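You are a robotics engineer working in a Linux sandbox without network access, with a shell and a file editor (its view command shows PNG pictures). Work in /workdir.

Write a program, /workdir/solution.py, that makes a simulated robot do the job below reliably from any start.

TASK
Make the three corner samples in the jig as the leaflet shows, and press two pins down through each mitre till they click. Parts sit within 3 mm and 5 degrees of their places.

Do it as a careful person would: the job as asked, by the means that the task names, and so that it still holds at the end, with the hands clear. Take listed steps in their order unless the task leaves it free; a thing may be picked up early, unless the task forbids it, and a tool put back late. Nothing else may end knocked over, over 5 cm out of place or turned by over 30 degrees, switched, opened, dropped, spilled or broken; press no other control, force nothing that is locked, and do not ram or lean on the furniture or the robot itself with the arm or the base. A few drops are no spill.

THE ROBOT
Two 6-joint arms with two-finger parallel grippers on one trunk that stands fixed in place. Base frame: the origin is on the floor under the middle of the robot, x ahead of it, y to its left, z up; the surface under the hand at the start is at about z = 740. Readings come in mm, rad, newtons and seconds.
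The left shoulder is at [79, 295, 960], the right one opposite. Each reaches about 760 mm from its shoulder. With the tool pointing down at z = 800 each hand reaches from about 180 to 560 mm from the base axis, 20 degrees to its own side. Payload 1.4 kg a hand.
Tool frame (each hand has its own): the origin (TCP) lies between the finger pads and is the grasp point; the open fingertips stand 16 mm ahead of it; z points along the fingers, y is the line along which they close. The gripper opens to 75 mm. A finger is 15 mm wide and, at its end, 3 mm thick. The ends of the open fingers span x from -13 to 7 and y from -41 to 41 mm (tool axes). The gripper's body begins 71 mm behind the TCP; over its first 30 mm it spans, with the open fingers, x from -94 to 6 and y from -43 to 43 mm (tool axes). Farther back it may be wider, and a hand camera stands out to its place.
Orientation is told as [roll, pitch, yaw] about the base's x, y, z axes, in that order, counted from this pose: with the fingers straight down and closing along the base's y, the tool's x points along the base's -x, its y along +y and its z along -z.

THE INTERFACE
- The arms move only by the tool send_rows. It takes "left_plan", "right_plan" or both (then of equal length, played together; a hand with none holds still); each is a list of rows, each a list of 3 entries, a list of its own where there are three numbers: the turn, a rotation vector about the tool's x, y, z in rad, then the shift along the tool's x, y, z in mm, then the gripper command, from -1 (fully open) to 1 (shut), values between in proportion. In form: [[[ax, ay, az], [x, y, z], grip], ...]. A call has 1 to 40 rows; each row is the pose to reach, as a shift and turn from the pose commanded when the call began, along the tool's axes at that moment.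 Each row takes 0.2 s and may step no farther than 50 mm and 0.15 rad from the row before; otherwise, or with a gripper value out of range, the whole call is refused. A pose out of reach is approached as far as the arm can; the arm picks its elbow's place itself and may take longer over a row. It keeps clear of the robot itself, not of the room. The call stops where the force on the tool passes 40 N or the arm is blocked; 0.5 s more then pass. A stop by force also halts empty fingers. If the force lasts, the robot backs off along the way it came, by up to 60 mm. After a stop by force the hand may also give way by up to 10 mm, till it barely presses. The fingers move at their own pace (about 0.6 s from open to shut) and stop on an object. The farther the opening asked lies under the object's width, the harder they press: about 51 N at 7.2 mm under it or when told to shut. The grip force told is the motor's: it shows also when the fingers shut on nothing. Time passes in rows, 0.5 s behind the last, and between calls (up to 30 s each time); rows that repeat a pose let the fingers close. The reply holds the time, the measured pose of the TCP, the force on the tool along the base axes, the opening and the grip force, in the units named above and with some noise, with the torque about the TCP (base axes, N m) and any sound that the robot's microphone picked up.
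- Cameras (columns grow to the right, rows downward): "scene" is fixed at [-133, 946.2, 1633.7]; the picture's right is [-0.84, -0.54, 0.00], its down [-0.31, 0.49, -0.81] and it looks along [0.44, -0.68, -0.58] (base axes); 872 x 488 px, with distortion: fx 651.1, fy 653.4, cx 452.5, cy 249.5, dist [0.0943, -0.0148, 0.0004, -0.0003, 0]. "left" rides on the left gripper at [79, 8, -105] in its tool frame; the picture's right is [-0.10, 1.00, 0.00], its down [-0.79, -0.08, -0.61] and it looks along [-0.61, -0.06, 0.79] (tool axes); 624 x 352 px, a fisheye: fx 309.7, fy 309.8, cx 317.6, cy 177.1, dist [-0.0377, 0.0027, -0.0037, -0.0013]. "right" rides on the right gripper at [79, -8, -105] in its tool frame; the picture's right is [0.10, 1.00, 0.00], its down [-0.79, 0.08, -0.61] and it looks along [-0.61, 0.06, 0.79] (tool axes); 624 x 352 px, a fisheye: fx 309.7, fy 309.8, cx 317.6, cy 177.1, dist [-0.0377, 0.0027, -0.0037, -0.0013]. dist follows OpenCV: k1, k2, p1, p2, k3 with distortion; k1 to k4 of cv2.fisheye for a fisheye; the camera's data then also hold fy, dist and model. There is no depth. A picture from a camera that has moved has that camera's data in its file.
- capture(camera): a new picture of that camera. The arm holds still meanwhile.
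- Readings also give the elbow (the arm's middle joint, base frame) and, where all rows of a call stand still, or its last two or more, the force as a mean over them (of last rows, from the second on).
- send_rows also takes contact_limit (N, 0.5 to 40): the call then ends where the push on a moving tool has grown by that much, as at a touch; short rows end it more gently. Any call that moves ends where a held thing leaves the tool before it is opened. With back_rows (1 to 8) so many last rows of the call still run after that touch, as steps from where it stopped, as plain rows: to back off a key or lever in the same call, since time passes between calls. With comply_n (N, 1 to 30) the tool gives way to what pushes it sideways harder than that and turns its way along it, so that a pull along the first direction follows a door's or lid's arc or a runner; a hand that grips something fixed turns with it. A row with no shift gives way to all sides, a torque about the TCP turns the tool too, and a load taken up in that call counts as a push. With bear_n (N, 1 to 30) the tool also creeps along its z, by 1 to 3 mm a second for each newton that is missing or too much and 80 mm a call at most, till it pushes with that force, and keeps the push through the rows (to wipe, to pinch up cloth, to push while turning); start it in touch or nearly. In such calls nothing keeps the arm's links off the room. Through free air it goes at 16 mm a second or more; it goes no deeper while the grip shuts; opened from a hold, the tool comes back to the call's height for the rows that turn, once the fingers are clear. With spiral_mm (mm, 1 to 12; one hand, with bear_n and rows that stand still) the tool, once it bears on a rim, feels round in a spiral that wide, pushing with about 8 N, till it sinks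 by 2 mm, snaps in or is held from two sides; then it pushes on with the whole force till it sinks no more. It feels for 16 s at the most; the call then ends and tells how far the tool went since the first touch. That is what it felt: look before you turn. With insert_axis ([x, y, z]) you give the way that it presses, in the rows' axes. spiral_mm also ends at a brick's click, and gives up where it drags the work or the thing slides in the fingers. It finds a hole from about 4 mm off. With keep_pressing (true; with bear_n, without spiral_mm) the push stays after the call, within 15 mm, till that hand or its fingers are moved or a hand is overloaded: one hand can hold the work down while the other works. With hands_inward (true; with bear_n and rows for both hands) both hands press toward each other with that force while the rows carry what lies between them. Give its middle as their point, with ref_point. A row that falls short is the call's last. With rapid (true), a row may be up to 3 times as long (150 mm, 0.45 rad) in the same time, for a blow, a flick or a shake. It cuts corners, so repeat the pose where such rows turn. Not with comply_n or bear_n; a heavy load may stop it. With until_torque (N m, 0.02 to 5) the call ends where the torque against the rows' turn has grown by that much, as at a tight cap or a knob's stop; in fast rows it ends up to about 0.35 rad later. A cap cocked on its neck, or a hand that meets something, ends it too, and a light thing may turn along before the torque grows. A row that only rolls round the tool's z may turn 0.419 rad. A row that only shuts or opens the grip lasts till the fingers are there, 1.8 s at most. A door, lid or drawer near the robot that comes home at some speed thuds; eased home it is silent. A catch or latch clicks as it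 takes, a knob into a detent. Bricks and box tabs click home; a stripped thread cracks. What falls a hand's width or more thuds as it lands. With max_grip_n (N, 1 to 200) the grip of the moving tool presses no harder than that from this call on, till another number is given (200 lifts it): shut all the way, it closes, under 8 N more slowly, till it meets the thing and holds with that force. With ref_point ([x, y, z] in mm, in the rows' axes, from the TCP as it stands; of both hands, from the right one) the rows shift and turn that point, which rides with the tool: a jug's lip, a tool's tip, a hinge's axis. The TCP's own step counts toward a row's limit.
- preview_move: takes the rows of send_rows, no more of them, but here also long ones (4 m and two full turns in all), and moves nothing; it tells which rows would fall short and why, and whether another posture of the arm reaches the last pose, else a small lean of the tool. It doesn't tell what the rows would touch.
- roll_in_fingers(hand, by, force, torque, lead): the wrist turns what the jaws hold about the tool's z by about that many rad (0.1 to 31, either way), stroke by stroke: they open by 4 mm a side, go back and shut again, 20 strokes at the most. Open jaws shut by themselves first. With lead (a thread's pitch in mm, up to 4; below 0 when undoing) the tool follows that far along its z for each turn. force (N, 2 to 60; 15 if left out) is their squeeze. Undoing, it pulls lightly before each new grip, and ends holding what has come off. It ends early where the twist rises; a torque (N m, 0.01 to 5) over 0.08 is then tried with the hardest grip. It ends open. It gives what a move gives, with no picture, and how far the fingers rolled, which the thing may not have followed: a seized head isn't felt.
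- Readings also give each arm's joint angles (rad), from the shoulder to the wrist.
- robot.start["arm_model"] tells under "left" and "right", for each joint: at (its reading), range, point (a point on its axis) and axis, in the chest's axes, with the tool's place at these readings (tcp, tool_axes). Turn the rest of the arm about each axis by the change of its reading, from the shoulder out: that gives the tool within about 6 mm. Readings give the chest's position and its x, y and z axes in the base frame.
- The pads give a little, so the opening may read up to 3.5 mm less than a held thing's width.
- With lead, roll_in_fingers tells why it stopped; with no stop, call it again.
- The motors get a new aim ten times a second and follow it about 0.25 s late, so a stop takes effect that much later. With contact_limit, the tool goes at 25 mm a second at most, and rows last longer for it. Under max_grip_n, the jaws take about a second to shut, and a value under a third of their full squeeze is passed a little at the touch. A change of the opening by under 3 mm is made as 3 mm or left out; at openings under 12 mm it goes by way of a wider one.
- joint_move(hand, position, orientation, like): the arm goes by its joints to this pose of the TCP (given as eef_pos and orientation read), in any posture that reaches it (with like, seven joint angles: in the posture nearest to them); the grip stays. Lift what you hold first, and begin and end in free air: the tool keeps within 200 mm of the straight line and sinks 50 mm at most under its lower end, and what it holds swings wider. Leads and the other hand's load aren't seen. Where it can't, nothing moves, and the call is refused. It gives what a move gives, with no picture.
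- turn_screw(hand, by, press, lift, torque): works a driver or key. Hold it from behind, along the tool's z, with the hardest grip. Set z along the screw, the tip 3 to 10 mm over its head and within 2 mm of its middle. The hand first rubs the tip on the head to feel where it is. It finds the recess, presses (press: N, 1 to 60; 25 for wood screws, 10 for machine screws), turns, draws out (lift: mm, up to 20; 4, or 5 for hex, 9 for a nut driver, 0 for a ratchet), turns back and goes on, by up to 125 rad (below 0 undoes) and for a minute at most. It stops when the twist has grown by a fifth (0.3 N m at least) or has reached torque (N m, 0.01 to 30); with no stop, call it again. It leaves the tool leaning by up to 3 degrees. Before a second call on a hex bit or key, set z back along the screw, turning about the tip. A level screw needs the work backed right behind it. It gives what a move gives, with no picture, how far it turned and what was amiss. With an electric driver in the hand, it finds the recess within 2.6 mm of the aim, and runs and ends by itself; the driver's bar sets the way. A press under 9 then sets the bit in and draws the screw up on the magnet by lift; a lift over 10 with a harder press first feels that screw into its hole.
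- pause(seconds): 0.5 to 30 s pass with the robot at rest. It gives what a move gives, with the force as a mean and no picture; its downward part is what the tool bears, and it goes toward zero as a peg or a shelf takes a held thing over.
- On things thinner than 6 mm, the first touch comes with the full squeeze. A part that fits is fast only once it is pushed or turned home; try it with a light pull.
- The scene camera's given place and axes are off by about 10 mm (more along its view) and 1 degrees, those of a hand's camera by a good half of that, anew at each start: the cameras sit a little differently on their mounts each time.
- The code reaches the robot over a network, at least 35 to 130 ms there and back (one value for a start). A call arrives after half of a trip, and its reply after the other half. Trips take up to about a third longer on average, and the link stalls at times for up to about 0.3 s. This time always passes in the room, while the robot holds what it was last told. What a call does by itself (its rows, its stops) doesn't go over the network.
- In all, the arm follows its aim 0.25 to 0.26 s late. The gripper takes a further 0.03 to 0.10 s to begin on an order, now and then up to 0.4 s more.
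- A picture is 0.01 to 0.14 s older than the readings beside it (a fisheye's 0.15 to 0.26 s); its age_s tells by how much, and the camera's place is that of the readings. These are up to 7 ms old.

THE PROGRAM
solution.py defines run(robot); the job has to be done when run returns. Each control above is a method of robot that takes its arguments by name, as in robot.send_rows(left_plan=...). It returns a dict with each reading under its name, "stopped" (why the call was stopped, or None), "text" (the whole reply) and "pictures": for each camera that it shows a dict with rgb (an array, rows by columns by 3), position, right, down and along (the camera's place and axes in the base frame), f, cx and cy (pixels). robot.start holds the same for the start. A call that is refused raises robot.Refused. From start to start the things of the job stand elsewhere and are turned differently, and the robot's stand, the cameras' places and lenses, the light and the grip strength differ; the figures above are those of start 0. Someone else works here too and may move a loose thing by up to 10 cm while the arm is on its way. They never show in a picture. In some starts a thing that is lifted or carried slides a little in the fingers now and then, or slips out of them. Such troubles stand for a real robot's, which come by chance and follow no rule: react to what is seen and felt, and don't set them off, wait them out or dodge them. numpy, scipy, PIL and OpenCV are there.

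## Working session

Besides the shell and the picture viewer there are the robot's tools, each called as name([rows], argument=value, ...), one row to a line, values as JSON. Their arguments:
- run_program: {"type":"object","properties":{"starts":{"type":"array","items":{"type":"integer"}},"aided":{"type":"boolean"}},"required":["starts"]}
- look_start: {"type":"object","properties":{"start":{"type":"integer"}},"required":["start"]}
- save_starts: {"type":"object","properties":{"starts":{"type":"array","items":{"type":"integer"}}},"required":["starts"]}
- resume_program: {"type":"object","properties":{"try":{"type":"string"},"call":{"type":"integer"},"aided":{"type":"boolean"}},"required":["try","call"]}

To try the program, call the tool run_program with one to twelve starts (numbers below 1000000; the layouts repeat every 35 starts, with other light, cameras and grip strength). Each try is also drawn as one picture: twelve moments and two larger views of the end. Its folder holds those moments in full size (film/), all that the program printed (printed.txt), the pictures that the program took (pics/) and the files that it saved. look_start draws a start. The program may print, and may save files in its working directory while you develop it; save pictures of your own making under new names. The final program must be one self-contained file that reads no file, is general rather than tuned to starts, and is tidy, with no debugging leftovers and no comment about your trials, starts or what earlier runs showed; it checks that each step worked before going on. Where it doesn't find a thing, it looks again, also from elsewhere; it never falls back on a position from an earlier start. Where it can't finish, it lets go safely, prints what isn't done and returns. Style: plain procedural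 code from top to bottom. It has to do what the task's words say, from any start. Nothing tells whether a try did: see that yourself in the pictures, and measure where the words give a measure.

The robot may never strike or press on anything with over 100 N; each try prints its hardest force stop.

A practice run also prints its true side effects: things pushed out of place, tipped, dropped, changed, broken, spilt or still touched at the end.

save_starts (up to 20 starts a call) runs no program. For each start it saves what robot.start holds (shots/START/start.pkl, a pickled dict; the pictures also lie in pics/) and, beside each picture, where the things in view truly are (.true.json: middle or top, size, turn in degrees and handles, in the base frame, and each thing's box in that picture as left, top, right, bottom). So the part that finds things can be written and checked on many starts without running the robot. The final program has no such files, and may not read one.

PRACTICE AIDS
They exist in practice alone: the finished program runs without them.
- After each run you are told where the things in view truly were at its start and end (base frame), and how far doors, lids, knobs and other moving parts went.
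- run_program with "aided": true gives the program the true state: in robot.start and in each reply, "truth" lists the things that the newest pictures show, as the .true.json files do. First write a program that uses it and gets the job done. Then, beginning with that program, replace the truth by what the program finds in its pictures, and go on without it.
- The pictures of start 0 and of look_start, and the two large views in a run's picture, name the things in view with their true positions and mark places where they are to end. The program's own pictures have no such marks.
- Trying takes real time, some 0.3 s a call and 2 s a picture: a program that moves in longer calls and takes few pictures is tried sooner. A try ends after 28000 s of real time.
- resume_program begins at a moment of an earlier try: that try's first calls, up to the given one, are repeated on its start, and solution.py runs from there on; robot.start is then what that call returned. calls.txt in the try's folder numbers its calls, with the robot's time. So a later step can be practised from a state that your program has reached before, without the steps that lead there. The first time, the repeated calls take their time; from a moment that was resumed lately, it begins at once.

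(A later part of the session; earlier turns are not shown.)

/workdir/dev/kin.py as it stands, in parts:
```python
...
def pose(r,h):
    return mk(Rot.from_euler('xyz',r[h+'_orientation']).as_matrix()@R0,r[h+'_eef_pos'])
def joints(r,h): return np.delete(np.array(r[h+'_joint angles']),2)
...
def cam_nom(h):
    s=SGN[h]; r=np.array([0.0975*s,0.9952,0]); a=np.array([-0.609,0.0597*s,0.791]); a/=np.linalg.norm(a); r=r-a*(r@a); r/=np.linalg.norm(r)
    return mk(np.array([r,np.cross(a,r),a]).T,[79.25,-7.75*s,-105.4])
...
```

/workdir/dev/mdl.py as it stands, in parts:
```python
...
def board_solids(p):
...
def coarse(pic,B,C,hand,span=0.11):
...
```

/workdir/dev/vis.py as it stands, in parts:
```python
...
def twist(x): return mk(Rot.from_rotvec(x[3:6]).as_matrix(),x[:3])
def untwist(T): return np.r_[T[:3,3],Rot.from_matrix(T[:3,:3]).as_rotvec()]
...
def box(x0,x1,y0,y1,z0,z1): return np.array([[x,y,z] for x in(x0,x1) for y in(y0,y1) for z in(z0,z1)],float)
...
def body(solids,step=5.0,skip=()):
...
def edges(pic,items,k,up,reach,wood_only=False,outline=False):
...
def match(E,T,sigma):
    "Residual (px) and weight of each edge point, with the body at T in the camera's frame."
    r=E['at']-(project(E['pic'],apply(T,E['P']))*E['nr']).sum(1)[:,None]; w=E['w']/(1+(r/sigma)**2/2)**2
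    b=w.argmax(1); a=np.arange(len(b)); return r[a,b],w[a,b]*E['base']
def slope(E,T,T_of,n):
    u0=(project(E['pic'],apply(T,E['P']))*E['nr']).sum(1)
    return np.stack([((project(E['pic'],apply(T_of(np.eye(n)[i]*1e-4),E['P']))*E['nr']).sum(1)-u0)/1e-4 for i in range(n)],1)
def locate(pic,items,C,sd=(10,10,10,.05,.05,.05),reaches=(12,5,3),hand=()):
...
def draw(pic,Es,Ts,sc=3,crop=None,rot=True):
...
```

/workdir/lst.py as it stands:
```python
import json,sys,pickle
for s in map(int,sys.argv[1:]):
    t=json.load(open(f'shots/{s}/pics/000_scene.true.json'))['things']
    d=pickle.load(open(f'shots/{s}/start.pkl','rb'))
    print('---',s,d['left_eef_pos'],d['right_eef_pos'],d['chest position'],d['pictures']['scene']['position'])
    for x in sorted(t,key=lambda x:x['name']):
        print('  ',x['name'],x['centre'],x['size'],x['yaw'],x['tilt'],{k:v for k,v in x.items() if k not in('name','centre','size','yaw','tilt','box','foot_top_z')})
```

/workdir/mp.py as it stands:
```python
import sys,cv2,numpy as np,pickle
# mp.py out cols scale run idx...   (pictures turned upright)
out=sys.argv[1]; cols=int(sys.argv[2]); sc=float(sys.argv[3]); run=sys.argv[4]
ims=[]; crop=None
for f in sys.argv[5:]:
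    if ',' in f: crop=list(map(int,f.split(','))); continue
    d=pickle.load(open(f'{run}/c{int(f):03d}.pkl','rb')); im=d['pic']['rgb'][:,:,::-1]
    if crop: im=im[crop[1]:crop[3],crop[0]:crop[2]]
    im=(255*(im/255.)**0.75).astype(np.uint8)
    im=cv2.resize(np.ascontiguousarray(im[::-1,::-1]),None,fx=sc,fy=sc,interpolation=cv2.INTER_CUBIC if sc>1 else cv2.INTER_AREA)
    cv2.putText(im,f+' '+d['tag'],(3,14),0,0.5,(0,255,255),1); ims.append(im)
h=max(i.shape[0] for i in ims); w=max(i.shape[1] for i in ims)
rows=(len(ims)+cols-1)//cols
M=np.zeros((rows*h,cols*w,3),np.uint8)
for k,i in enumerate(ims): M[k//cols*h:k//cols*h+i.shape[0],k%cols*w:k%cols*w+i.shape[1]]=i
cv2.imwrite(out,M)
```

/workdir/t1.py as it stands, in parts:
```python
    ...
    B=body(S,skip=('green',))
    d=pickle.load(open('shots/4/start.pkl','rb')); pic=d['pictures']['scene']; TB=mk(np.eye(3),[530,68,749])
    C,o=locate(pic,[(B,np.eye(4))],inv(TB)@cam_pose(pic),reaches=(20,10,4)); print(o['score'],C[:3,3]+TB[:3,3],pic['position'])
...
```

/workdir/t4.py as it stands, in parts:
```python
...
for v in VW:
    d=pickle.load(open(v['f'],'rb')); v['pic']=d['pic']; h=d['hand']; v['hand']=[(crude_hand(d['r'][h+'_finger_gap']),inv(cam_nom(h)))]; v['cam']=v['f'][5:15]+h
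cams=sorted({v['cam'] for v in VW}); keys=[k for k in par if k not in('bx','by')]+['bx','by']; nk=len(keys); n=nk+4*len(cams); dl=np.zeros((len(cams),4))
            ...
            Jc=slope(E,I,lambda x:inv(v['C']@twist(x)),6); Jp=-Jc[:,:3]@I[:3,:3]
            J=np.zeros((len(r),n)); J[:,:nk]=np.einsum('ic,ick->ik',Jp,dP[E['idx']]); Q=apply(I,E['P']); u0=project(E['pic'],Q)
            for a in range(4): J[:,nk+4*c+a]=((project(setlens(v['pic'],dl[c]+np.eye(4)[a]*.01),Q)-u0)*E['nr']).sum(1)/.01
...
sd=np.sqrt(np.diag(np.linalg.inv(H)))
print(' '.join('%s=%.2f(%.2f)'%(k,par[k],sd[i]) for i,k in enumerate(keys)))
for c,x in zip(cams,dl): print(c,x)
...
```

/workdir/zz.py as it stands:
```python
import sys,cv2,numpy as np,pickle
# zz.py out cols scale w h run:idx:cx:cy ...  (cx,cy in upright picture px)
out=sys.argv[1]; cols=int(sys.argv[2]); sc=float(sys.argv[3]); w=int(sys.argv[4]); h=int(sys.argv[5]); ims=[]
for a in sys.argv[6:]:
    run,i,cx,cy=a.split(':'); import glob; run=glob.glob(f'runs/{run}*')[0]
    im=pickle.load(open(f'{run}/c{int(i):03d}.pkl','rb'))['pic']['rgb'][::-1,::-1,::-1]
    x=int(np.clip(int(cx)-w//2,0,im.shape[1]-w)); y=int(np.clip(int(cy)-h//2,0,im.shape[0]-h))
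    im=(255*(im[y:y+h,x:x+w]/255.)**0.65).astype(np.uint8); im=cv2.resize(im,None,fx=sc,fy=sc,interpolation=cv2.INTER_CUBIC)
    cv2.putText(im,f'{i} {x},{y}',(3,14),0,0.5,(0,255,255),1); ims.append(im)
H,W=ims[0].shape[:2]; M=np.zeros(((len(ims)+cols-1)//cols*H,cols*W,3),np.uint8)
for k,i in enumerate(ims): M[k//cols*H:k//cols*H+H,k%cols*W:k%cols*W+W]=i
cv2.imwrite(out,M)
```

View /workdir/v/a.png

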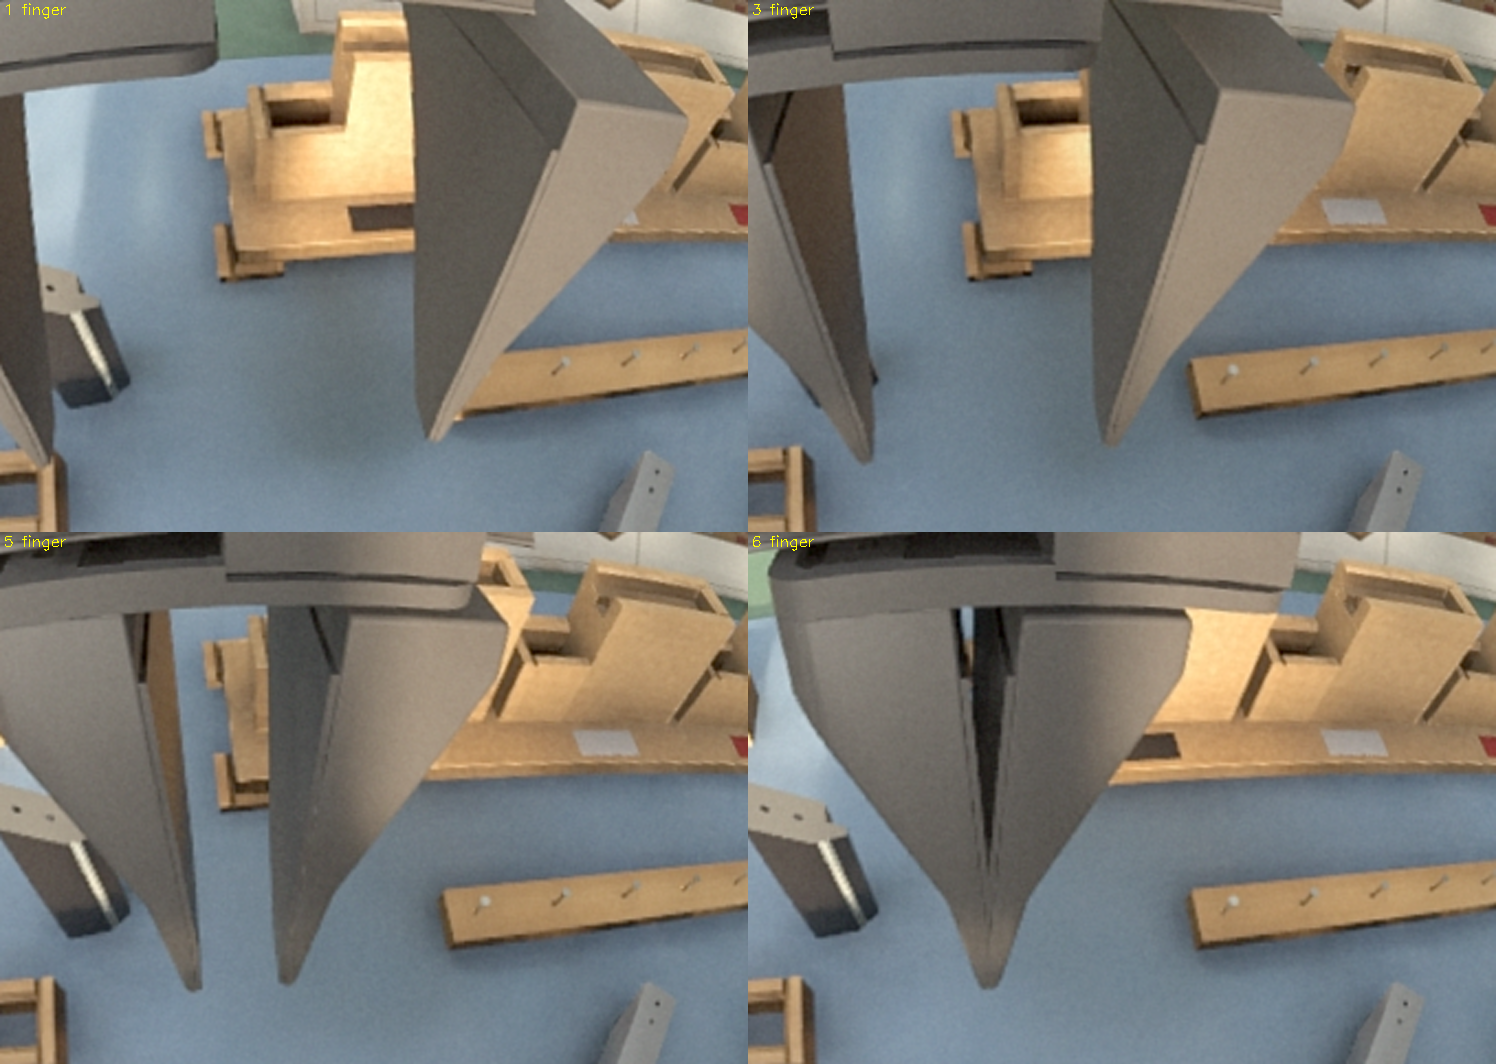

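```bash
cd /workdir; cat >> dev/mdl.py <<'E'
FPAR=dict(xt=-5.5,it=0.,ot=2.,z1=-8,o1=6.5,i1=0.3,f1=-27,z2=-35,o2=15,i2=1.2,f2=-52,z3=-58,o3=22,i3=2,f3=-88,z4=-72,o4=22,i4=4,n1=6.5,n2=6.5,n3=6.5,j1=.3,j2=1.2,j3=2,jt=0)
def finger_solids(p,s):
    g=type('P',(),p); sec=[(16,6.5,g.xt,g.it,g.ot,g.jt),(g.z1,g.n1,g.f1,g.i1,g.o1,g.j1),(g.z2,g.n2,g.f2,g.i2,g.o2,g.j2),(g.z3,g.n3,g.f3,g.i3,g.o3,g.j3),(g.z4,6.5,-92,g.i4,g.o4,g.i4)]
    Q=[np.array([[n,s*i,z],[n,s*o,z],[f,s*j,z],[f,s*(j+0.7*(o-i)),z]]) for z,n,f,i,o,j in sec]
    return [(np.vstack([a,b]),'finger') for a,b in zip(Q,Q[1:])]
E
cat > t6.py <<'E'
import sys; sys.path.insert(0,'dev')
from mdl import *; import pickle,glob,time,os,json
np.set_printoptions(precision=2,suppress=True,linewidth=200)
par=dict(FPAR)
if os.path.exists('dev/fpar.json'): par.update(json.load(open('dev/fpar.json')))
G={}
for f in sorted(glob.glob('runs/007_start[357]/c0*.pkl')):
    d=pickle.load(open(f,'rb')); h=d['hand']
    if d['tag']=='finger': G.setdefault(f[5:15]+h,[]).append(dict(pic=d['pic'],h=h,gap=d['r'][h+'_finger_gap']))
if len(sys.argv)>1:
  for f in sorted(glob.glob('shots/*/start.pkl'))[:30]:
    d=pickle.load(open(f,'rb'))
    for h in SGN: G[f+h]=[dict(pic=d['pictures'][h],h=h,gap=75.)]
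M={k:cam_nom(v[0]['h']) for k,v in G.items()}
if os.path.exists('dev/mounts.pkl'): M.update(pickle.load(open('dev/mounts.pkl','rb')))
palm=body([(box(-100,12,-75,75,-100,-73),'finger')],step=50)
keys=list(par); nk=len(keys); p0=np.array([FPAR[k] for k in keys])
def pts(B,p,s):
    V=np.vstack([v for v,_ in finger_solids(p,s)]); i,j,u=B['iju']; return V[i]*(1-u)+V[j]*u
def sh(y): return mk(np.eye(3),[0,y,0])
for it,(reach,sigs) in enumerate(((30,(20,15,10,8)),(16,(8,6,5,4)),(9,(4,3,2)),(5,(2.5,2,1.5)),(4,(1.5,1.2,1)),(3,(1,.8,.7)),(3,(.7,.6,.5)),(3,(.5,.5,.5)))):
    B={s:body(finger_solids(par,s),step=2) for s in(1,-1)}; dP={s:np.stack([(pts(B[s],dict(par,**{k:par[k]+1e-3}),s)-B[s]['P'])/1e-3 for k in keys],2) for s in B}
    for c,vs in G.items():
        for v in vs:
            I=inv(M[c]); items=[(B[s],I@sh(s*v['gap']/2)) for s in(1,-1)]+[(palm,I)]
            v['E']={s:edges(v['pic'],items,k,I[:3,0],reach,outline=True) for k,s in enumerate((1,-1))}
    for sg in sigs:
        W=np.diag(np.full(nk,0.05 if it>1 else 1e6)); H=W.copy(); g=-W@(np.array([par[k] for k in keys])-p0)*(it>1); P={s:pts(B[s],par,s) for s in B}; S={}; tot=[]
        for c,vs in G.items():
            Wc=np.diag(1/np.array([6,6,6,.03,.03,.03])**2); A=Wc.copy(); gc=-Wc@untwist(inv(cam_nom(vs[0]['h']))@M[c]); Bm=np.zeros((6,nk)); I=inv(M[c]); a=b=0
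            for v in vs:
                for s,E in v['E'].items():
                    E['P']=P[s][E['idx']]; D=sh(s*v['gap']/2); r,w=match(E,I@D,sg); a+=w.sum(); b+=E['base'].sum(); w=w/sg**2
                    Jc=slope(E,I@D,lambda x:inv(M[c]@twist(x))@D,6); J=np.einsum('ic,ick->ik',-Jc[:,:3]@I[:3,:3],dP[s][E['idx']])
                    A+=Jc.T@(Jc*w[:,None]); Bm+=Jc.T@(J*w[:,None]); gc+=Jc.T@(w*r); H+=J.T@(J*w[:,None]); g+=J.T@(w*r)
            A=np.linalg.inv(A); H-=Bm.T@A@Bm; g-=Bm.T@A@gc; S[c]=(A,Bm,gc); tot.append(a/b)
        x=np.linalg.solve(H,g)
        for i,k in enumerate(keys): par[k]+=x[i]
        for c in G: A,Bm,gc=S[c]; M[c]=M[c]@twist(A@(gc-Bm@x))
    print(reach,np.mean(tot),np.min(tot))
sd=np.sqrt(np.diag(np.linalg.inv(H)))
print(' '.join('%s=%.2f(%.2f)'%(k,par[k],sd[i]) for i,k in enumerate(keys)))
X=np.array([untwist(inv(cam_nom(G[c][0]['h']))@M[c])*[1,1,1,57.3,57.3,57.3] for c in G])
for c,x,t in list(zip(G,X,tot))[:8]: print(c,x,round(t,2))
ok=np.array(tot)>0.3; print(ok.sum(),X[ok].mean(0),X[ok].std(0))
json.dump(par,open('dev/fpar.json','w')); pickle.dump(M,open('dev/mounts.pkl','wb'))
c=[k for k in G if 'start5' in k][0]
ims=[draw(v['pic'],list(v['E'].values()),[inv(M[c])@sh(s*v['gap']/2) for s in(1,-1)],3,(110,120,480,352)) for v in (G[c][1],G[c][4])]
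cv2.imwrite('v/a.png',np.vstack(ims))
E
OMP_NUM_THREADS=1 python t6.py
```

```text
30 0.5877198551306403 0.5741837663049741
16 0.5340633483913804 0.5140620008941177
9 0.5171020106580366 0.501365944613048
5 0.4820729546386761 0.46534294411485866
4 0.43816768365456593 0.4218826148681571
3 0.41775967025374705 0.4052565511575116
3 0.38617957249699564 0.374767325400008
3 0.3903291071289926 0.37978686810988654
xt=-6.53(0.45) it=0.03(0.08) ot=2.84(0.08) z1=-10.93(0.44) o1=7.69(0.10) i1=0.02(0.17) f1=-28.59(0.65) z2=-40.23(1.03) o2=19.82(0.36) i2=1.40(0.13) f2=-55.36(1.29) z3=-56.24(0.38) o3=22.54(0.12) i3=1.98(0.12) f3=-87.70(4.23) z4=-71.93(3.22) o4=23.33(0.20) i4=4.32(0.84) n1=6.48(0.29) n2=6.64(0.47) n3=10.26(0.60) j1=0.75(0.07) j2=2.73(0.13) j3=5.69(1.09) jt=0.02(0.07)
007_start5left [-2.28 -1.55  9.7   0.39  0.39 -0.77] 0.38
007_start5right [-0.61 -2.66  9.21 -0.39  0.64  0.19] 0.38
007_start7left [-4.63 -4.17  6.72 -0.17  0.04  0.51] 0.39
007_start7right [ 3.73 -1.48  6.12  0.13  0.21 -0.8 ] 0.41
4 [-0.95 -2.46  7.94 -0.01  0.32 -0.22] [3.05 1.09 1.54 0.29 0.22 0.58]
```

View /workdir/v/a.png

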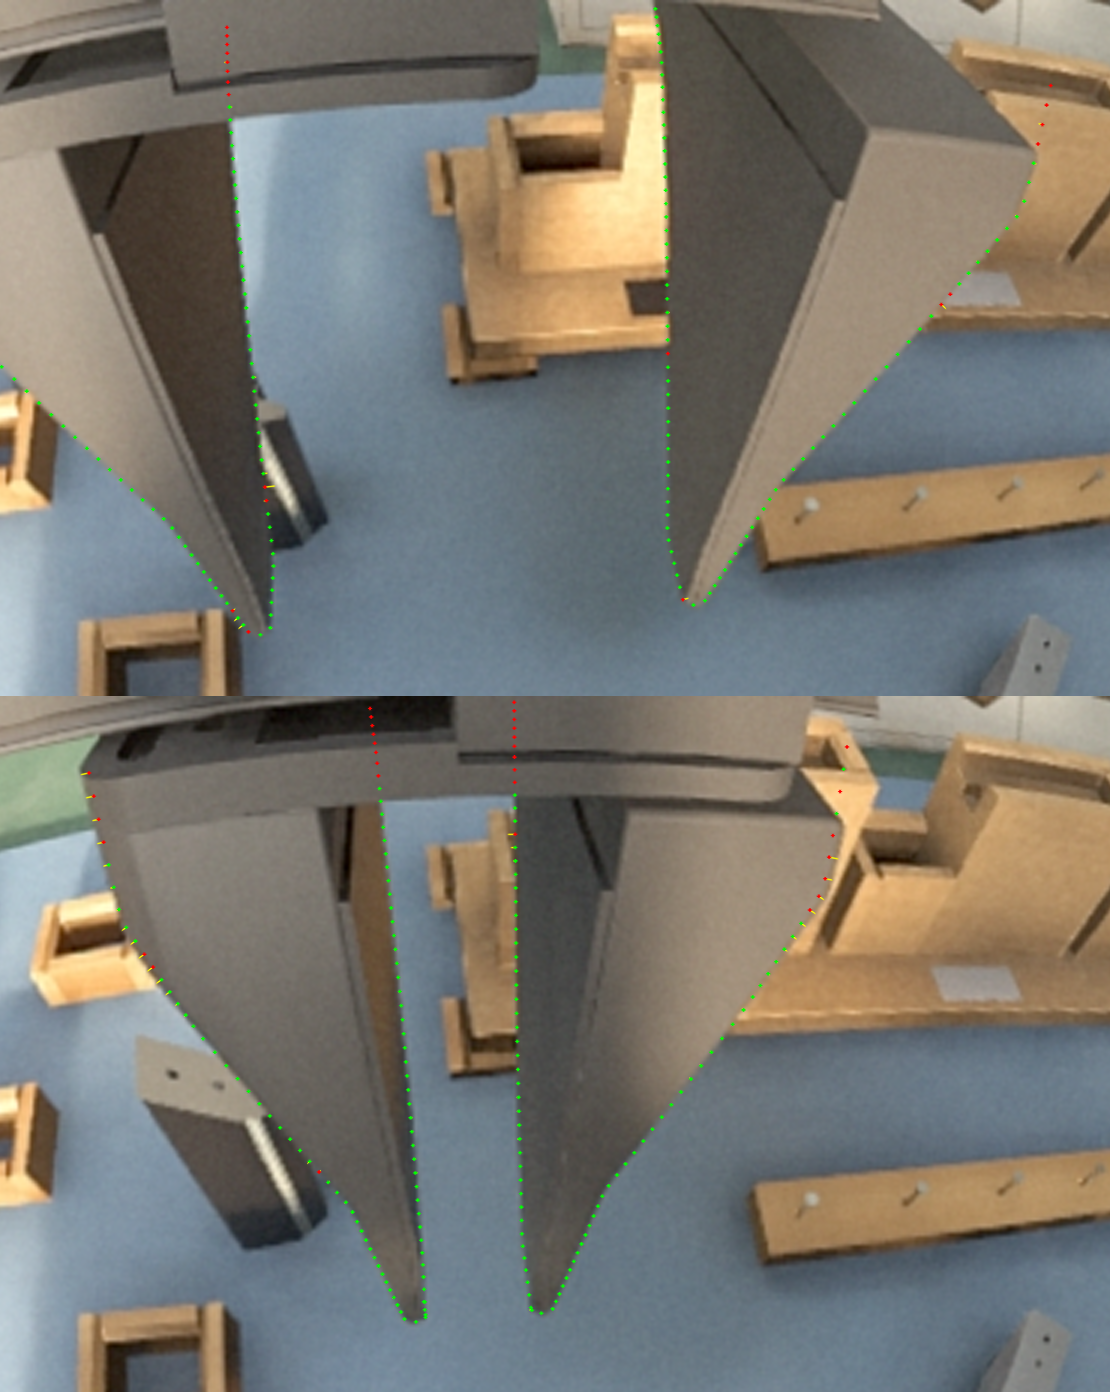

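```bash
cd /workdir; python - <<'E'
s=open('t6.py').read()
s=s.replace("for k,s in enumerate((1,-1))}\n","for k,s in enumerate((1,-1))}\n            for E in v['E'].values(): E['base']*=(E['P'][:,2]>-53)\n")
s+="\nprint(X[4:24].round(1).T); print(np.round(tot,2))\n"
open('t6.py','w').write(s)
E
OMP_NUM_THREADS=1 python t6.py all
```

```text
30 0.6058583059199201 0.47309783384121895
16 0.6149995855011979 0.44403263235817003
9 0.602866403051409 0.36935361971091346
5 0.5972587074204412 0.35022859904648196
4 0.5800320112853836 0.3388472483410392
3 0.5550316344069428 0.29441763087832995
3 0.5245203432135765 0.261917589503686
3 0.5270073936065075 0.26790568568588863
xt=-5.89(0.19) it=-0.01(0.06) ot=2.81(0.06) z1=-10.74(0.25) o1=7.64(0.07) i1=0.03(0.16) f1=-28.49(0.34) z2=-40.75(0.50) o2=20.01(0.22) i2=1.41(0.12) f2=-56.27(0.58) z3=-57.29(3.36) o3=24.93(0.88) i3=2.23(0.35) f3=-88.03(4.22) z4=-72.00(4.47) o4=22.00(4.47) i4=4.00(4.47) n1=6.40(0.17) n2=6.54(0.24) n3=8.06(0.63) j1=0.71(0.05) j2=2.83(0.09) j3=3.77(1.19) jt=0.03(0.05)
007_start5left [-2.34 -1.22  9.7   0.52  0.41 -0.8 ] 0.41
007_start5right [-0.69 -2.35  9.23 -0.27  0.68  0.21] 0.41
007_start7left [-4.8  -3.89  6.76 -0.06  0.11  0.48] 0.42
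007_start7right [ 3.92 -1.12  6.16  0.28  0.14 -0.76] 0.45
shots/0/start.pklleft [-3.93 -2.23 -3.75 -0.15  0.43 -0.15] 0.55
shots/0/start.pklright [ 0.9   1.99 -0.08 -0.09  0.84  0.5 ] 0.51
shots/1/start.pklleft [ 2.24 -0.02 -2.86 -0.14  0.13  0.1 ] 0.53
shots/1/start.pklright [ 5.92  2.57  1.63 -0.07  0.7   0.05] 0.56
63 [-0.17 -0.91  1.11  0.02  0.19  0.03] [3.19 3.17 6.17 0.34 0.32 0.36]
[[ -3.9   0.9   2.2   5.9  -2.3  -2.9  -1.6  -2.4   0.8   3.4   2.3  -0.1  -1.8   3.8  -3.6   4.   -0.6  -2.1  -1.7  -1.3]
 [ -2.2   2.   -0.    2.6  -3.2   1.1  -3.1  -2.2  -2.3   1.    5.6  -1.2  -2.8  -3.6   2.2   2.2   4.1  -2.5  -4.3   5.8]
 [ -3.7  -0.1  -2.9   1.6   2.1   2.8   3.    1.9   6.   -2.6   4.2   3.1  -0.9   5.6  -2.6 -12.3   1.6   5.7   7.1   4.2]
 [ -0.1  -0.1  -0.1  -0.1   0.3  -0.3   0.7  -0.1   0.1   0.1  -0.2   0.1   0.    0.5  -0.    0.2  -0.3   0.7  -0.2   0. ]
 [  0.4   0.8   0.1   0.7   0.1   0.4   0.3   0.3   0.6  -0.1  -0.2   0.4   0.2   0.1  -0.2   1.   -0.3  -0.3   0.5  -0.2]
 [ -0.1   0.5   0.1   0.1   0.9  -0.   -0.2  -0.    0.3   0.3   0.2  -0.1  -0.2  -0.1   0.   -0.7   0.4  -0.   -0.5  -0. ]]
[0.41 0.41 0.42 0.45 0.55 0.51 0.53 0.56 0.55 0.54 0.56 0.53 0.51 0.58 0.54 0.54 0.53 0.57 0.55 0.55 0.56 0.56 0.55 0.54 0.56 0.57 0.54 0.58 0.55 0.58 0.49 0.53 0.49 0.51 0.57 0.56 0.54 0.54 0.51
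 0.51 0.52 0.48 0.55 0.55 0.56 0.5  0.51 0.54 0.55 0.53 0.51 0.51 0.57 0.53 0.52 0.58 0.46 0.53 0.57 0.49 0.52 0.27 0.58 0.57]/workdir/dev/vis.py:131: RuntimeWarning: invalid value encountered in divide
  for u,n,a,b in zip(uv,E['nr'],r,w/E['base']):
```

```bash
cd /workdir; python lst.py 0; python mp.py v/a.png 4 0.62 runs/006_start0 13 15 17 19 20 21 22 23 27 28 29 30 32 34 36 38 40 42 44 46
```

```text
--- 0 [329.4, 217.0, 994.7] [281.7, -430.5, 991.6] [0.1, 0.0, 959.9] [-133.   946.2 1633.7]
   corner sample job board [480.0, 68.0, 757.0] [860.0, 330.0, 34.0] -90.0 0 {}
   keepsake button [333.0, 588.0, 750.0] [24.0, 24.0, 17.0] -90.0 0 {}
   lying sample leg [460.0, -175.0, 764.0] [100.0, 18.0, 30.0] 11.0 0 {}
   lying sample leg [555.0, -337.0, 764.0] [100.0, 18.0, 30.0] 20.0 0 {}
   lying sample leg [343.0, -95.0, 764.0] [100.0, 18.0, 30.0] -7.0 0 {}
   pinning jig [540.0, 68.0, 798.0] [390.0, 90.0, 99.0] -90.0 0 {}
   upright sample leg [332.0, 398.0, 799.0] [30.0, 18.0, 100.0] -60.0 0 {}
   upright sample leg [382.0, 197.0, 799.0] [30.0, 18.0, 100.0] -26.0 0 {}
   upright sample leg [633.0, 329.0, 799.0] [30.0, 18.0, 100.0] -51.0 0 {}
```

View /workdir/v/a.png

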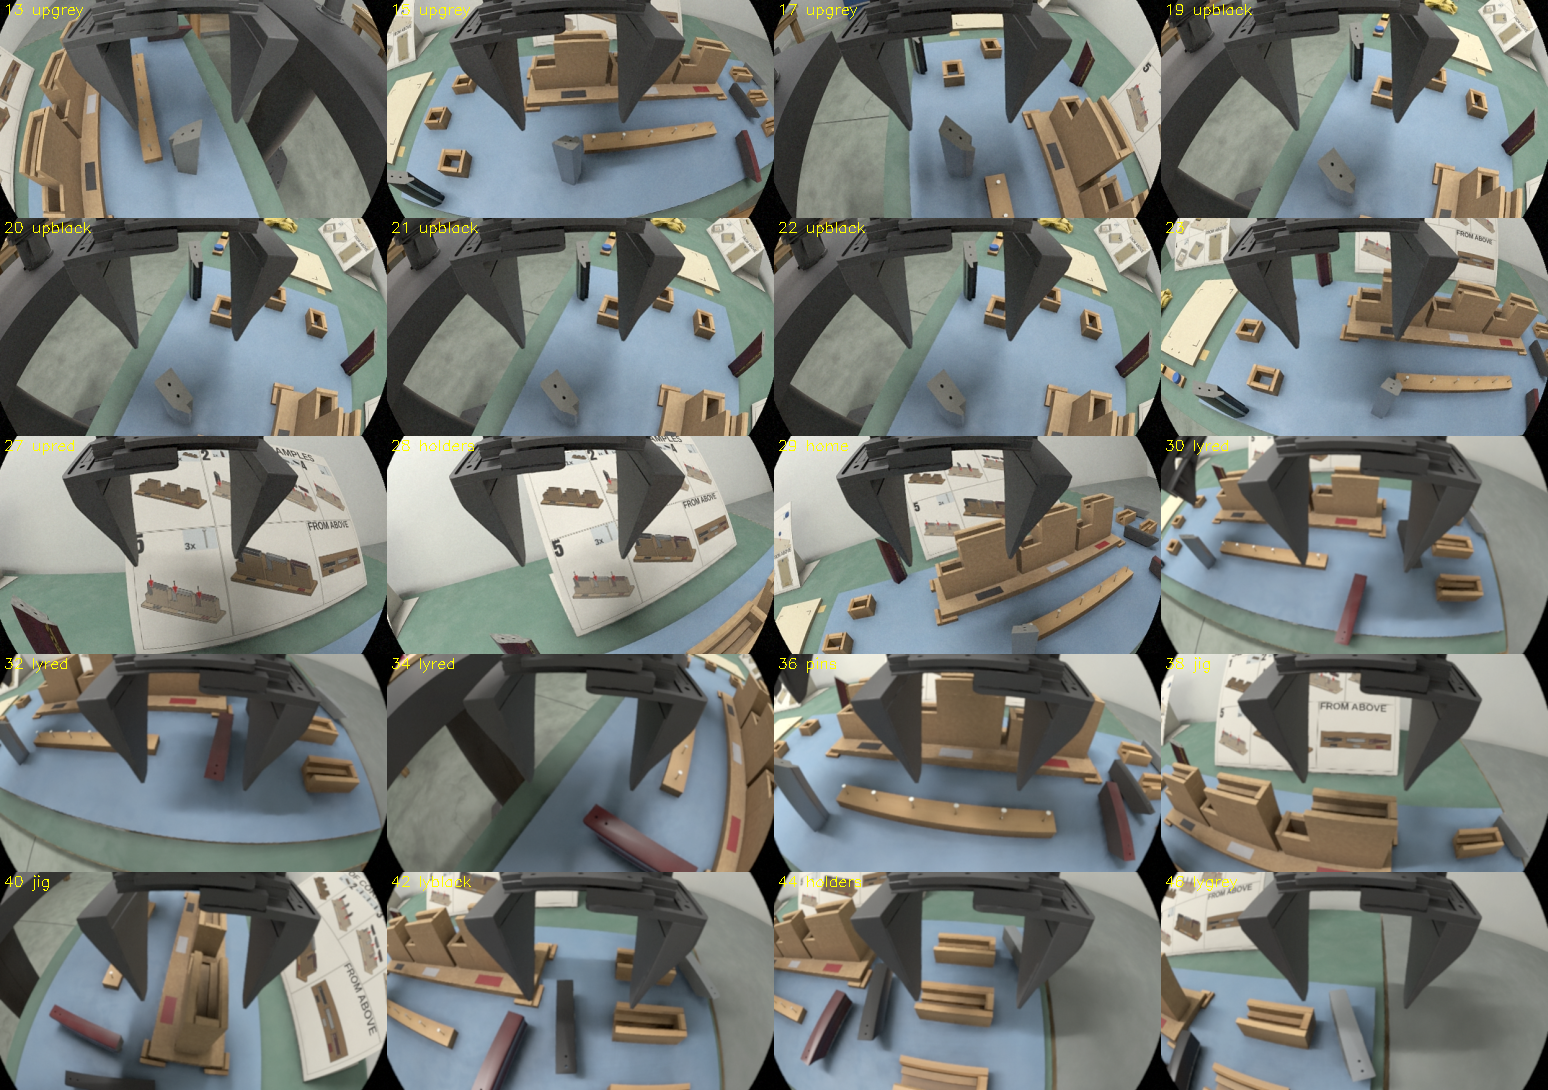

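```bash
cd /workdir; python zz.py v/a.png 4 3.4 110 120 006:17:295:235 006:13:300:235 006:15:292:255 006:19:280:280 006:27:60:300 006:44:80:250 006:34:400:290 008:21:375:290
```

```text
(no output)
```

View /workdir/v/a.png

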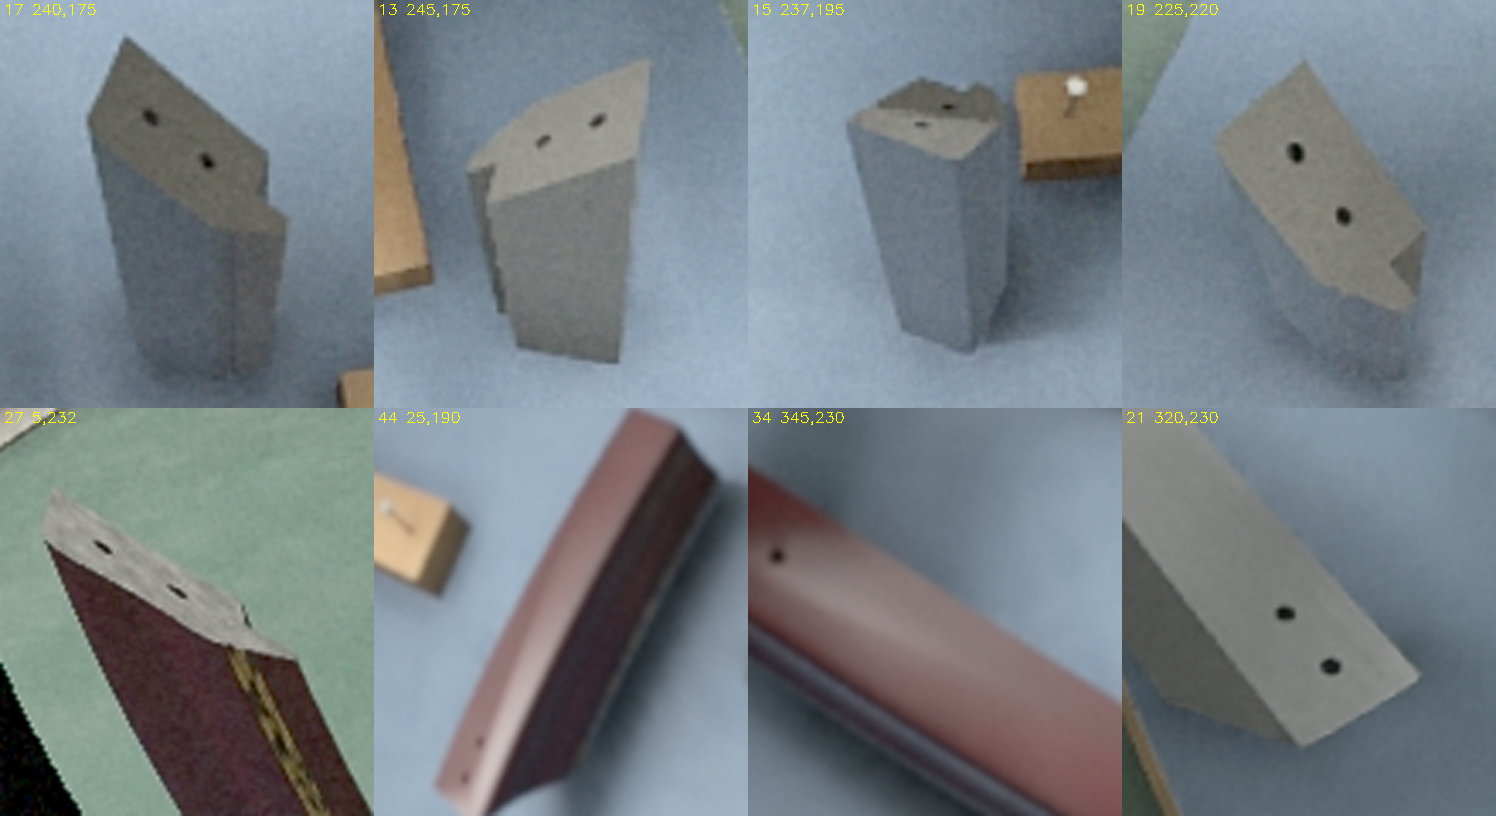

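```bash
cd /workdir; python - <<'E'
import json,numpy as np,glob
for s in range(35):
    t={}
    for f in glob.glob(f'shots/{s}/pics/*.true.json'):
        for x in json.load(open(f))['things']: t[(x['name'],tuple(x['centre']))]=x
    t=list(t.values()); b=[x for x in t if x['name'].startswith('corner sample job')][0]['centre']
    o='%2d (%d,%d) '%(s,b[0],b[1])
    for k in('upright','lying'):
        for x in t:
            if x['name'].startswith(k):
                c=x['centre']; r=np.hypot(c[0]-60,abs(c[1])-300)
                o+='%s%d,%d,%d%s r%d  '%(k[0],c[0]-b[0],c[1]-b[1],x['yaw'],'' if x['tilt']==0 and c[2] in(799,764) else '[z%d t%d]'%(c[2],x['tilt']),r)
    print(o)
E
```

```text
 0 (480,68) u-148,330,-60 r289  u-98,129,-26 r338  u153,261,-51 r573  l-20,-243,11 r419  l75,-405,20 r496  l-137,-163,-7 r349  
 1 (480,-82) u-151,194,-96 r328  u202,158,89[z784 t41] r661  u-95,-4,-22 r389  l-120,-263,41 r303  l-158,107,73 r379  l-94,-162,-41 r330  
 2 (430,-82) u202,125,-23[z749 t90] r627  u-19,53,-166 r443  u44,314,146 r419  l195,-367,86[z749 t90] r584  l-153,-52,141 r273  l136,-92,99 r521  
 3 (530,-132) u-92,375,161 r382  u150,345,-102 r626  u32,338,130 r510  l-131,-332,98 r376  l-154,-198,-33 r317  l-3,-241,148 r472  
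 4 (530,68) u160,272,-32 r631  u-98,176,105 r376  u-85,417,111 r427  l144,-371,57 r614  l-137,56,49 r376  l150,-252,-98 r630  
 5 (430,68) u-39,262,-85 r332  u-163,228,176 r207  u-100,419,-54 r328  l-143,-94,120 r355  l-150,57,142 r281  l-133,-192,-6 r295  
 6 (530,18) u-62,310,-123 r408  u161,359,160 r635  u-76,385,126 r407  l-140,-178,-5 r358  l-94,29,88 r453  l-163,-99,50 r377  
 7 (480,18) u-83,265,-172 r337  u135,170,90 r566  u158,124,116 r599  l148,-76,101 r617  l-130,-75,138 r378  l-135,-284,104 r287  
 8 (480,68) u-120,345,-13 r320  u-23,172,117 r401  u-27,239,81 r393  l-153,-348,-106 r267  l-33,-374,-53 r387  l104,-242,31[z758 t90] r538  
 9 (480,-82) u-13,265,-117 r423  u-161,286,146 r276  u-176,166,53[z790 t0] r325  l-129,-134,-8 r302  l153,-347,-7 r587  l153,-191,96 r573  
10 (480,68) u-106,362,-37 r339  u125,301,-108 r549  u147,256,21 r567  l38,-351,-86 r458  l-158,-104,100 r371  l152,-32,67 r629  
11 (530,-32) u-66,375,99 r406  u151,400,-108 r624  u-132,227,106 r353  l165,-375,126 r643  l-122,-207,-96 r353  l-124,-65,78 r401  
12 (580,-32) u-42,274,-17 r481  u-12,116,64 r552  u-152,138,-90 r416  l129,-295,-77 r649  l-136,6,179 r471  l-28,-192,-84 r497  
13 (530,-182) u-175,350,72[z790 t0] r323  u10,237,115 r538  u-45,244,95 r487  l-192,-192,-125[z749 t90] r287  l-134,65,133 r382  l61,-231,16 r542  
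14 (580,68) u-53,279,3 r469  u150,402,-141 r691  u1,330,38 r530  l-114,16,57 r459  l-46,-377,88 r474  l-71,-198,-89 r480  
15 (380,-32) u-109,155,174 r275  u-145,329,-63 r175  u23,257,-103 r351  l-65,-238,-177 r256  l-139,-82,29 r259  l217,-332,111[z755 t180] r540  
16 (530,68) u-161,232,-95 r309  u14,278,12 r486  u103,389,-119 r594  l158,-361,-78 r628  l-6,-278,-5 r472  l-134,99,71 r361  
17 (430,-32) u-40,354,-43 r330  u32,289,-32 r404  u-24,222,36 r363  l-88,-394,-24 r308  l-130,40,96 r377  l-101,-106,76 r314  
18 (530,18) u-138,360,79 r341  u-17,9,-128 r528  u144,89,63 r643  l133,-375,-60 r605  l-108,-412,8 r374  l-137,-62,-100 r420  
19 (380,-82) u5,244,54 r353  u-65,367,-150 r255  u-115,152,80 r308  l-154,-134,-93 r186  l-108,-249,15 r214  l-129,-390,134[z758 t90] r257  
20 (530,-32) u142,319,30 r612  u50,292,-153 r521  u-5,231,160 r475  l-43,-406,-14 r448  l-132,-163,88 r353  l134,-350,119 r609  
21 (480,-132) u91,487,-6[z758 t80] r513  u-76,202,8 r413  u-12,297,17 r429  l204,-328,115[z749 t90] r644  l-67,-168,-40 r353  l-137,-382,154 r354  
22 (480,-82) u-44,356,-112 r376  u-31,172,-4 r442  u61,290,75 r489  l-57,-195,138 r363  l-140,-174,-85[z758 t90] r283  l-113,-50,-62 r349  
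23 (380,-132) u-73,339,-158 r263  u138,377,-72 r461  u-186,259,-171[z790 t0] r218  l125,-381,83 r493  l-126,-188,-90 r195  l-40,-391,-179 r357  
24 (430,-32) u133,311,113 r503  u16,263,-159 r392  u-88,414,-47 r293  l71,-254,-124 r441  l-143,-160,-158 r251  l-161,-267,-61 r209  
25 (380,18) u220,339,-38[z749 t90] r543  u144,154,-12 r481  u-141,0,178 r334  l138,-382,73 r462  l-140,-385,-17 r192  l-95,-279,177 r228  
26 (430,18) u-21,122,124 r383  u-134,191,-120 r252  u87,424,162 r478  l150,-334,161 r520  l35,-389,-102 r411  l-193,-216,74[z749 t90] r204  
27 (430,-32) u83,404,-171 r458  u94,250,119 r471  u-98,211,108 r297  l47,-407,177 r439  l-160,-364,41 r230  l194,-316,161[z755 t92] r566  
28 (380,18) u95,228,-59 r418  u-124,160,93 r230  u159,369,62 r486  l-61,-169,36 r298  l-154,-250,-26 r179  l-128,-55,108 r325  
29 (530,68) u137,400,11 r629  u-61,145,-138 r418  u-134,15,-105 r399  l0,-411,27 r471  l152,-329,-38 r623  l-62,-234,2 r429  
30 (430,-132) u-84,188,43 r375  u32,265,-31 r435  u-18,272,96 r386  l-54,-288,-93 r338  l-152,-186,6 r218  l-127,-301,-120 r277  
31 (530,-82) u-151,128,-88 r407  u222,292,42[z749 t90] r697  u-121,502,-19[z754 t87] r369  l113,-400,-17 r610  l-127,-252,36 r344  l47,-339,-90[z758 t90] r530  
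32 (380,18) u-129,382,13 r215  u112,421,144 r453  u92,260,110 r412  l-42,-361,79 r281  l28,-370,77 r351  l-154,-361,-94 r171  
33 (480,-32) u9,258,162 r435  u-130,321,-107 r290  u-39,207,-19 r400  l-152,-368,158 r286  l-127,-122,142 r327  l157,-291,-125 r577  
34 (530,-32) u132,405,-155 r606  u152,185,25 r639  u72,283,132 r544  l55,-395,-19[z758 t90] r540  l-131,-391,-29 r360  l-150,-207,-149 r325  
```

```bash
cd /workdir; cat >> dev/mdl.py <<'E'
import json,os
def load(n): return json.load(open('/workdir/dev/'+n+'.json'))
FB={s:body(finger_solids(dict(load('fpar'),z3=-56.2,o3=23.5,n3=7),s),step=2) for s in(1,-1)}
PALM=body([(box(-100,14,-75,75,-100,-64),'finger')],step=50)
def sh(x,y,z): return mk(np.eye(3),[x,y,z])
def hand_items(M,gap): I=inv(M); return [(FB[s],I@sh(0,s*gap/2,0)) for s in(1,-1)]+[(PALM,I)]
def fit_mount(h,views):
    M=cam_nom(h); W=np.diag(1/np.array([3.5,3.5,6.5,.006,.006,.006])**2)
    for reach in(30,16,8,4,3):
        Es=[]
        for pic,gap in views:
            it=hand_items(M,gap)
            for k,s in enumerate((1,-1)):
                E=edges(pic,it,k,inv(M)[:3,0],reach,outline=True); E['base']*=E['P'][:,2]>-53; Es.append((E,sh(0,s*gap/2,0)))
        for sg in np.geomspace(reach/1.5,reach/5,4):
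            H=W.copy(); g=-W@untwist(inv(cam_nom(h))@M); a=b=0
            for E,D in Es:
                r,w=match(E,inv(M)@D,sg); a+=w.sum(); b+=E['base'].sum(); w=w/sg**2; J=slope(E,inv(M)@D,lambda x:inv(M@twist(x))@D,6); H+=J.T@(J*w[:,None]); g+=J.T@(w*r)
            M=M@twist(np.linalg.solve(H,g))
    return M,a/b,H
E
cat > t7.py <<'E'
import sys; sys.path.insert(0,'dev')
from mdl import *; import pickle,glob,time
np.set_printoptions(precision=1,suppress=True,linewidth=200)
B=body(board_solids(load('par')),skip=('green',)); out=[]
for run,c in (('006_start0',(480,68)),('007_start5',(430,68)),('007_start7',(480,18)),('008_start10',(480,68))):
    TB=sh(*c,749); D=[(f,pickle.load(open(f,'rb'))) for f in sorted(glob.glob(f'runs/{run}/c0*.pkl'))]
    for h in SGN:
        Dh=[(f,d) for f,d in D if d['hand']==h]; M,s,H=fit_mount(h,[(d['pic'],d['r'][h+'_finger_gap']) for f,d in Dh[:8]])
        print(run,h,untwist(inv(cam_nom(h))@M)*[1,1,1,57,57,57],round(s,2))
        for f,d in Dh:
            pic=d['pic']
            if d['tag'] in('leaflet','upred','upblack',''): continue
            hand=hand_items(M,d['r'][h+'_finger_gap']); C0=inv(TB)@pose(d['r'],h)@M; C1,s=coarse(pic,B,C0,hand)
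            C,o=locate(pic,[(B,np.eye(4))],C1,reaches=(20,10,6,3,3),hand=hand)
            out.append(dict(f=f,run=run,h=h,C=C,M=M,score=o['score'],H=o['H'],TB=TB,q=joints(d['r'],h),qc=ik(h,d['cmd']),T=pose(d['r'],h),tag=d['tag'],ft=d['r'][h+'_ft_force']))
pickle.dump(out,open('dev/views.pkl','wb')); print(np.array([v['score'] for v in out])*100)
E
time OMP_NUM_THREADS=1 python t7.py
```

```text
006_start0 left [-3.9 -2.  -3.7 -0.   0.4 -0.1] 0.57
006_start0 right [ 1.9  2.5 -0.1  0.1  0.5  0.6] 0.44
007_start5 left [-2.2 -1.3  9.7  0.5  0.3 -0.8] 0.46
007_start5 right [-0.5 -2.1  9.2 -0.1  0.6  0.2] 0.44
007_start7 left [-4.8 -3.7  6.6  0.   0.1  0.5] 0.48
007_start7 right [ 4.  -1.1  6.3  0.3  0.1 -0.7] 0.48
008_start10 left [-2.1 -2.9  2.1  0.4 -0.   0.9] 0.51
008_start10 right [-2.7  1.3  2.9 -0.2  0.3 -0. ] 0.53
[70.2 68.1 66.6 64.5 70.6 68.1 66.  64.9 75.8 67.8 69.  72.8 66.9 75.1 65.7 53.5 60.  51.3 54.6 63.4 57.8 61.1 57.1 57.5 57.3 51.4 58.1 58.4 57.1 61.1 66.3 57.3 52.1 62.9 63.7 64.4 64.4 63.2 64.2
 57.3 53.2 58.1 58.1 56.2 59.8 63.3 61.9 58.9 53.9 61.3 61.2 63.2 56.2 63.1 61.9 54.8 65.7 62.6 57.9 58.6 56.5 62.  62.2 61.5 61.3 60.2 61.  60.3 57.4 53.2 60.5 57.3 63.7 54.2 65.  59.6 55.7 55.
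 64.9 67.8 61.5 51.3 62.9 60.5 64.1 58.4 61.6 56.1 63.6 70.2 68.1 67.4 68.  68.9 69.3 57.5 56.5 62.1 63.4 65.  66.3 57.2 62.2 64.3 61.3 59.3 60.3 64.8 67.9 61.6 62.5 62.9 63.3 63.5 66.3 59.4 66.1
 68.2 68.1 68.1 67.1 66.5 68.5 64.8 58.5 58.  65.4 62.  59.9 61.5 67.2 61.5 61.5 65.6 61.6 59.1 59.5 59.6 54.3 67.7 60.3 65.9 59.2 60.4 59.3 49.2 48.2 52.2 47.8 64.2 67.1 65.9 64.  70.1 69.1 56.9
 61.2 52.1 67.2 57.  62.  61.7 66.  60.6 55.  64.1 69.9 56.8 58.6 64.7 61.1 58.4]
real	1m3.737s
user	1m3.369s
sys	0m0.340s
```

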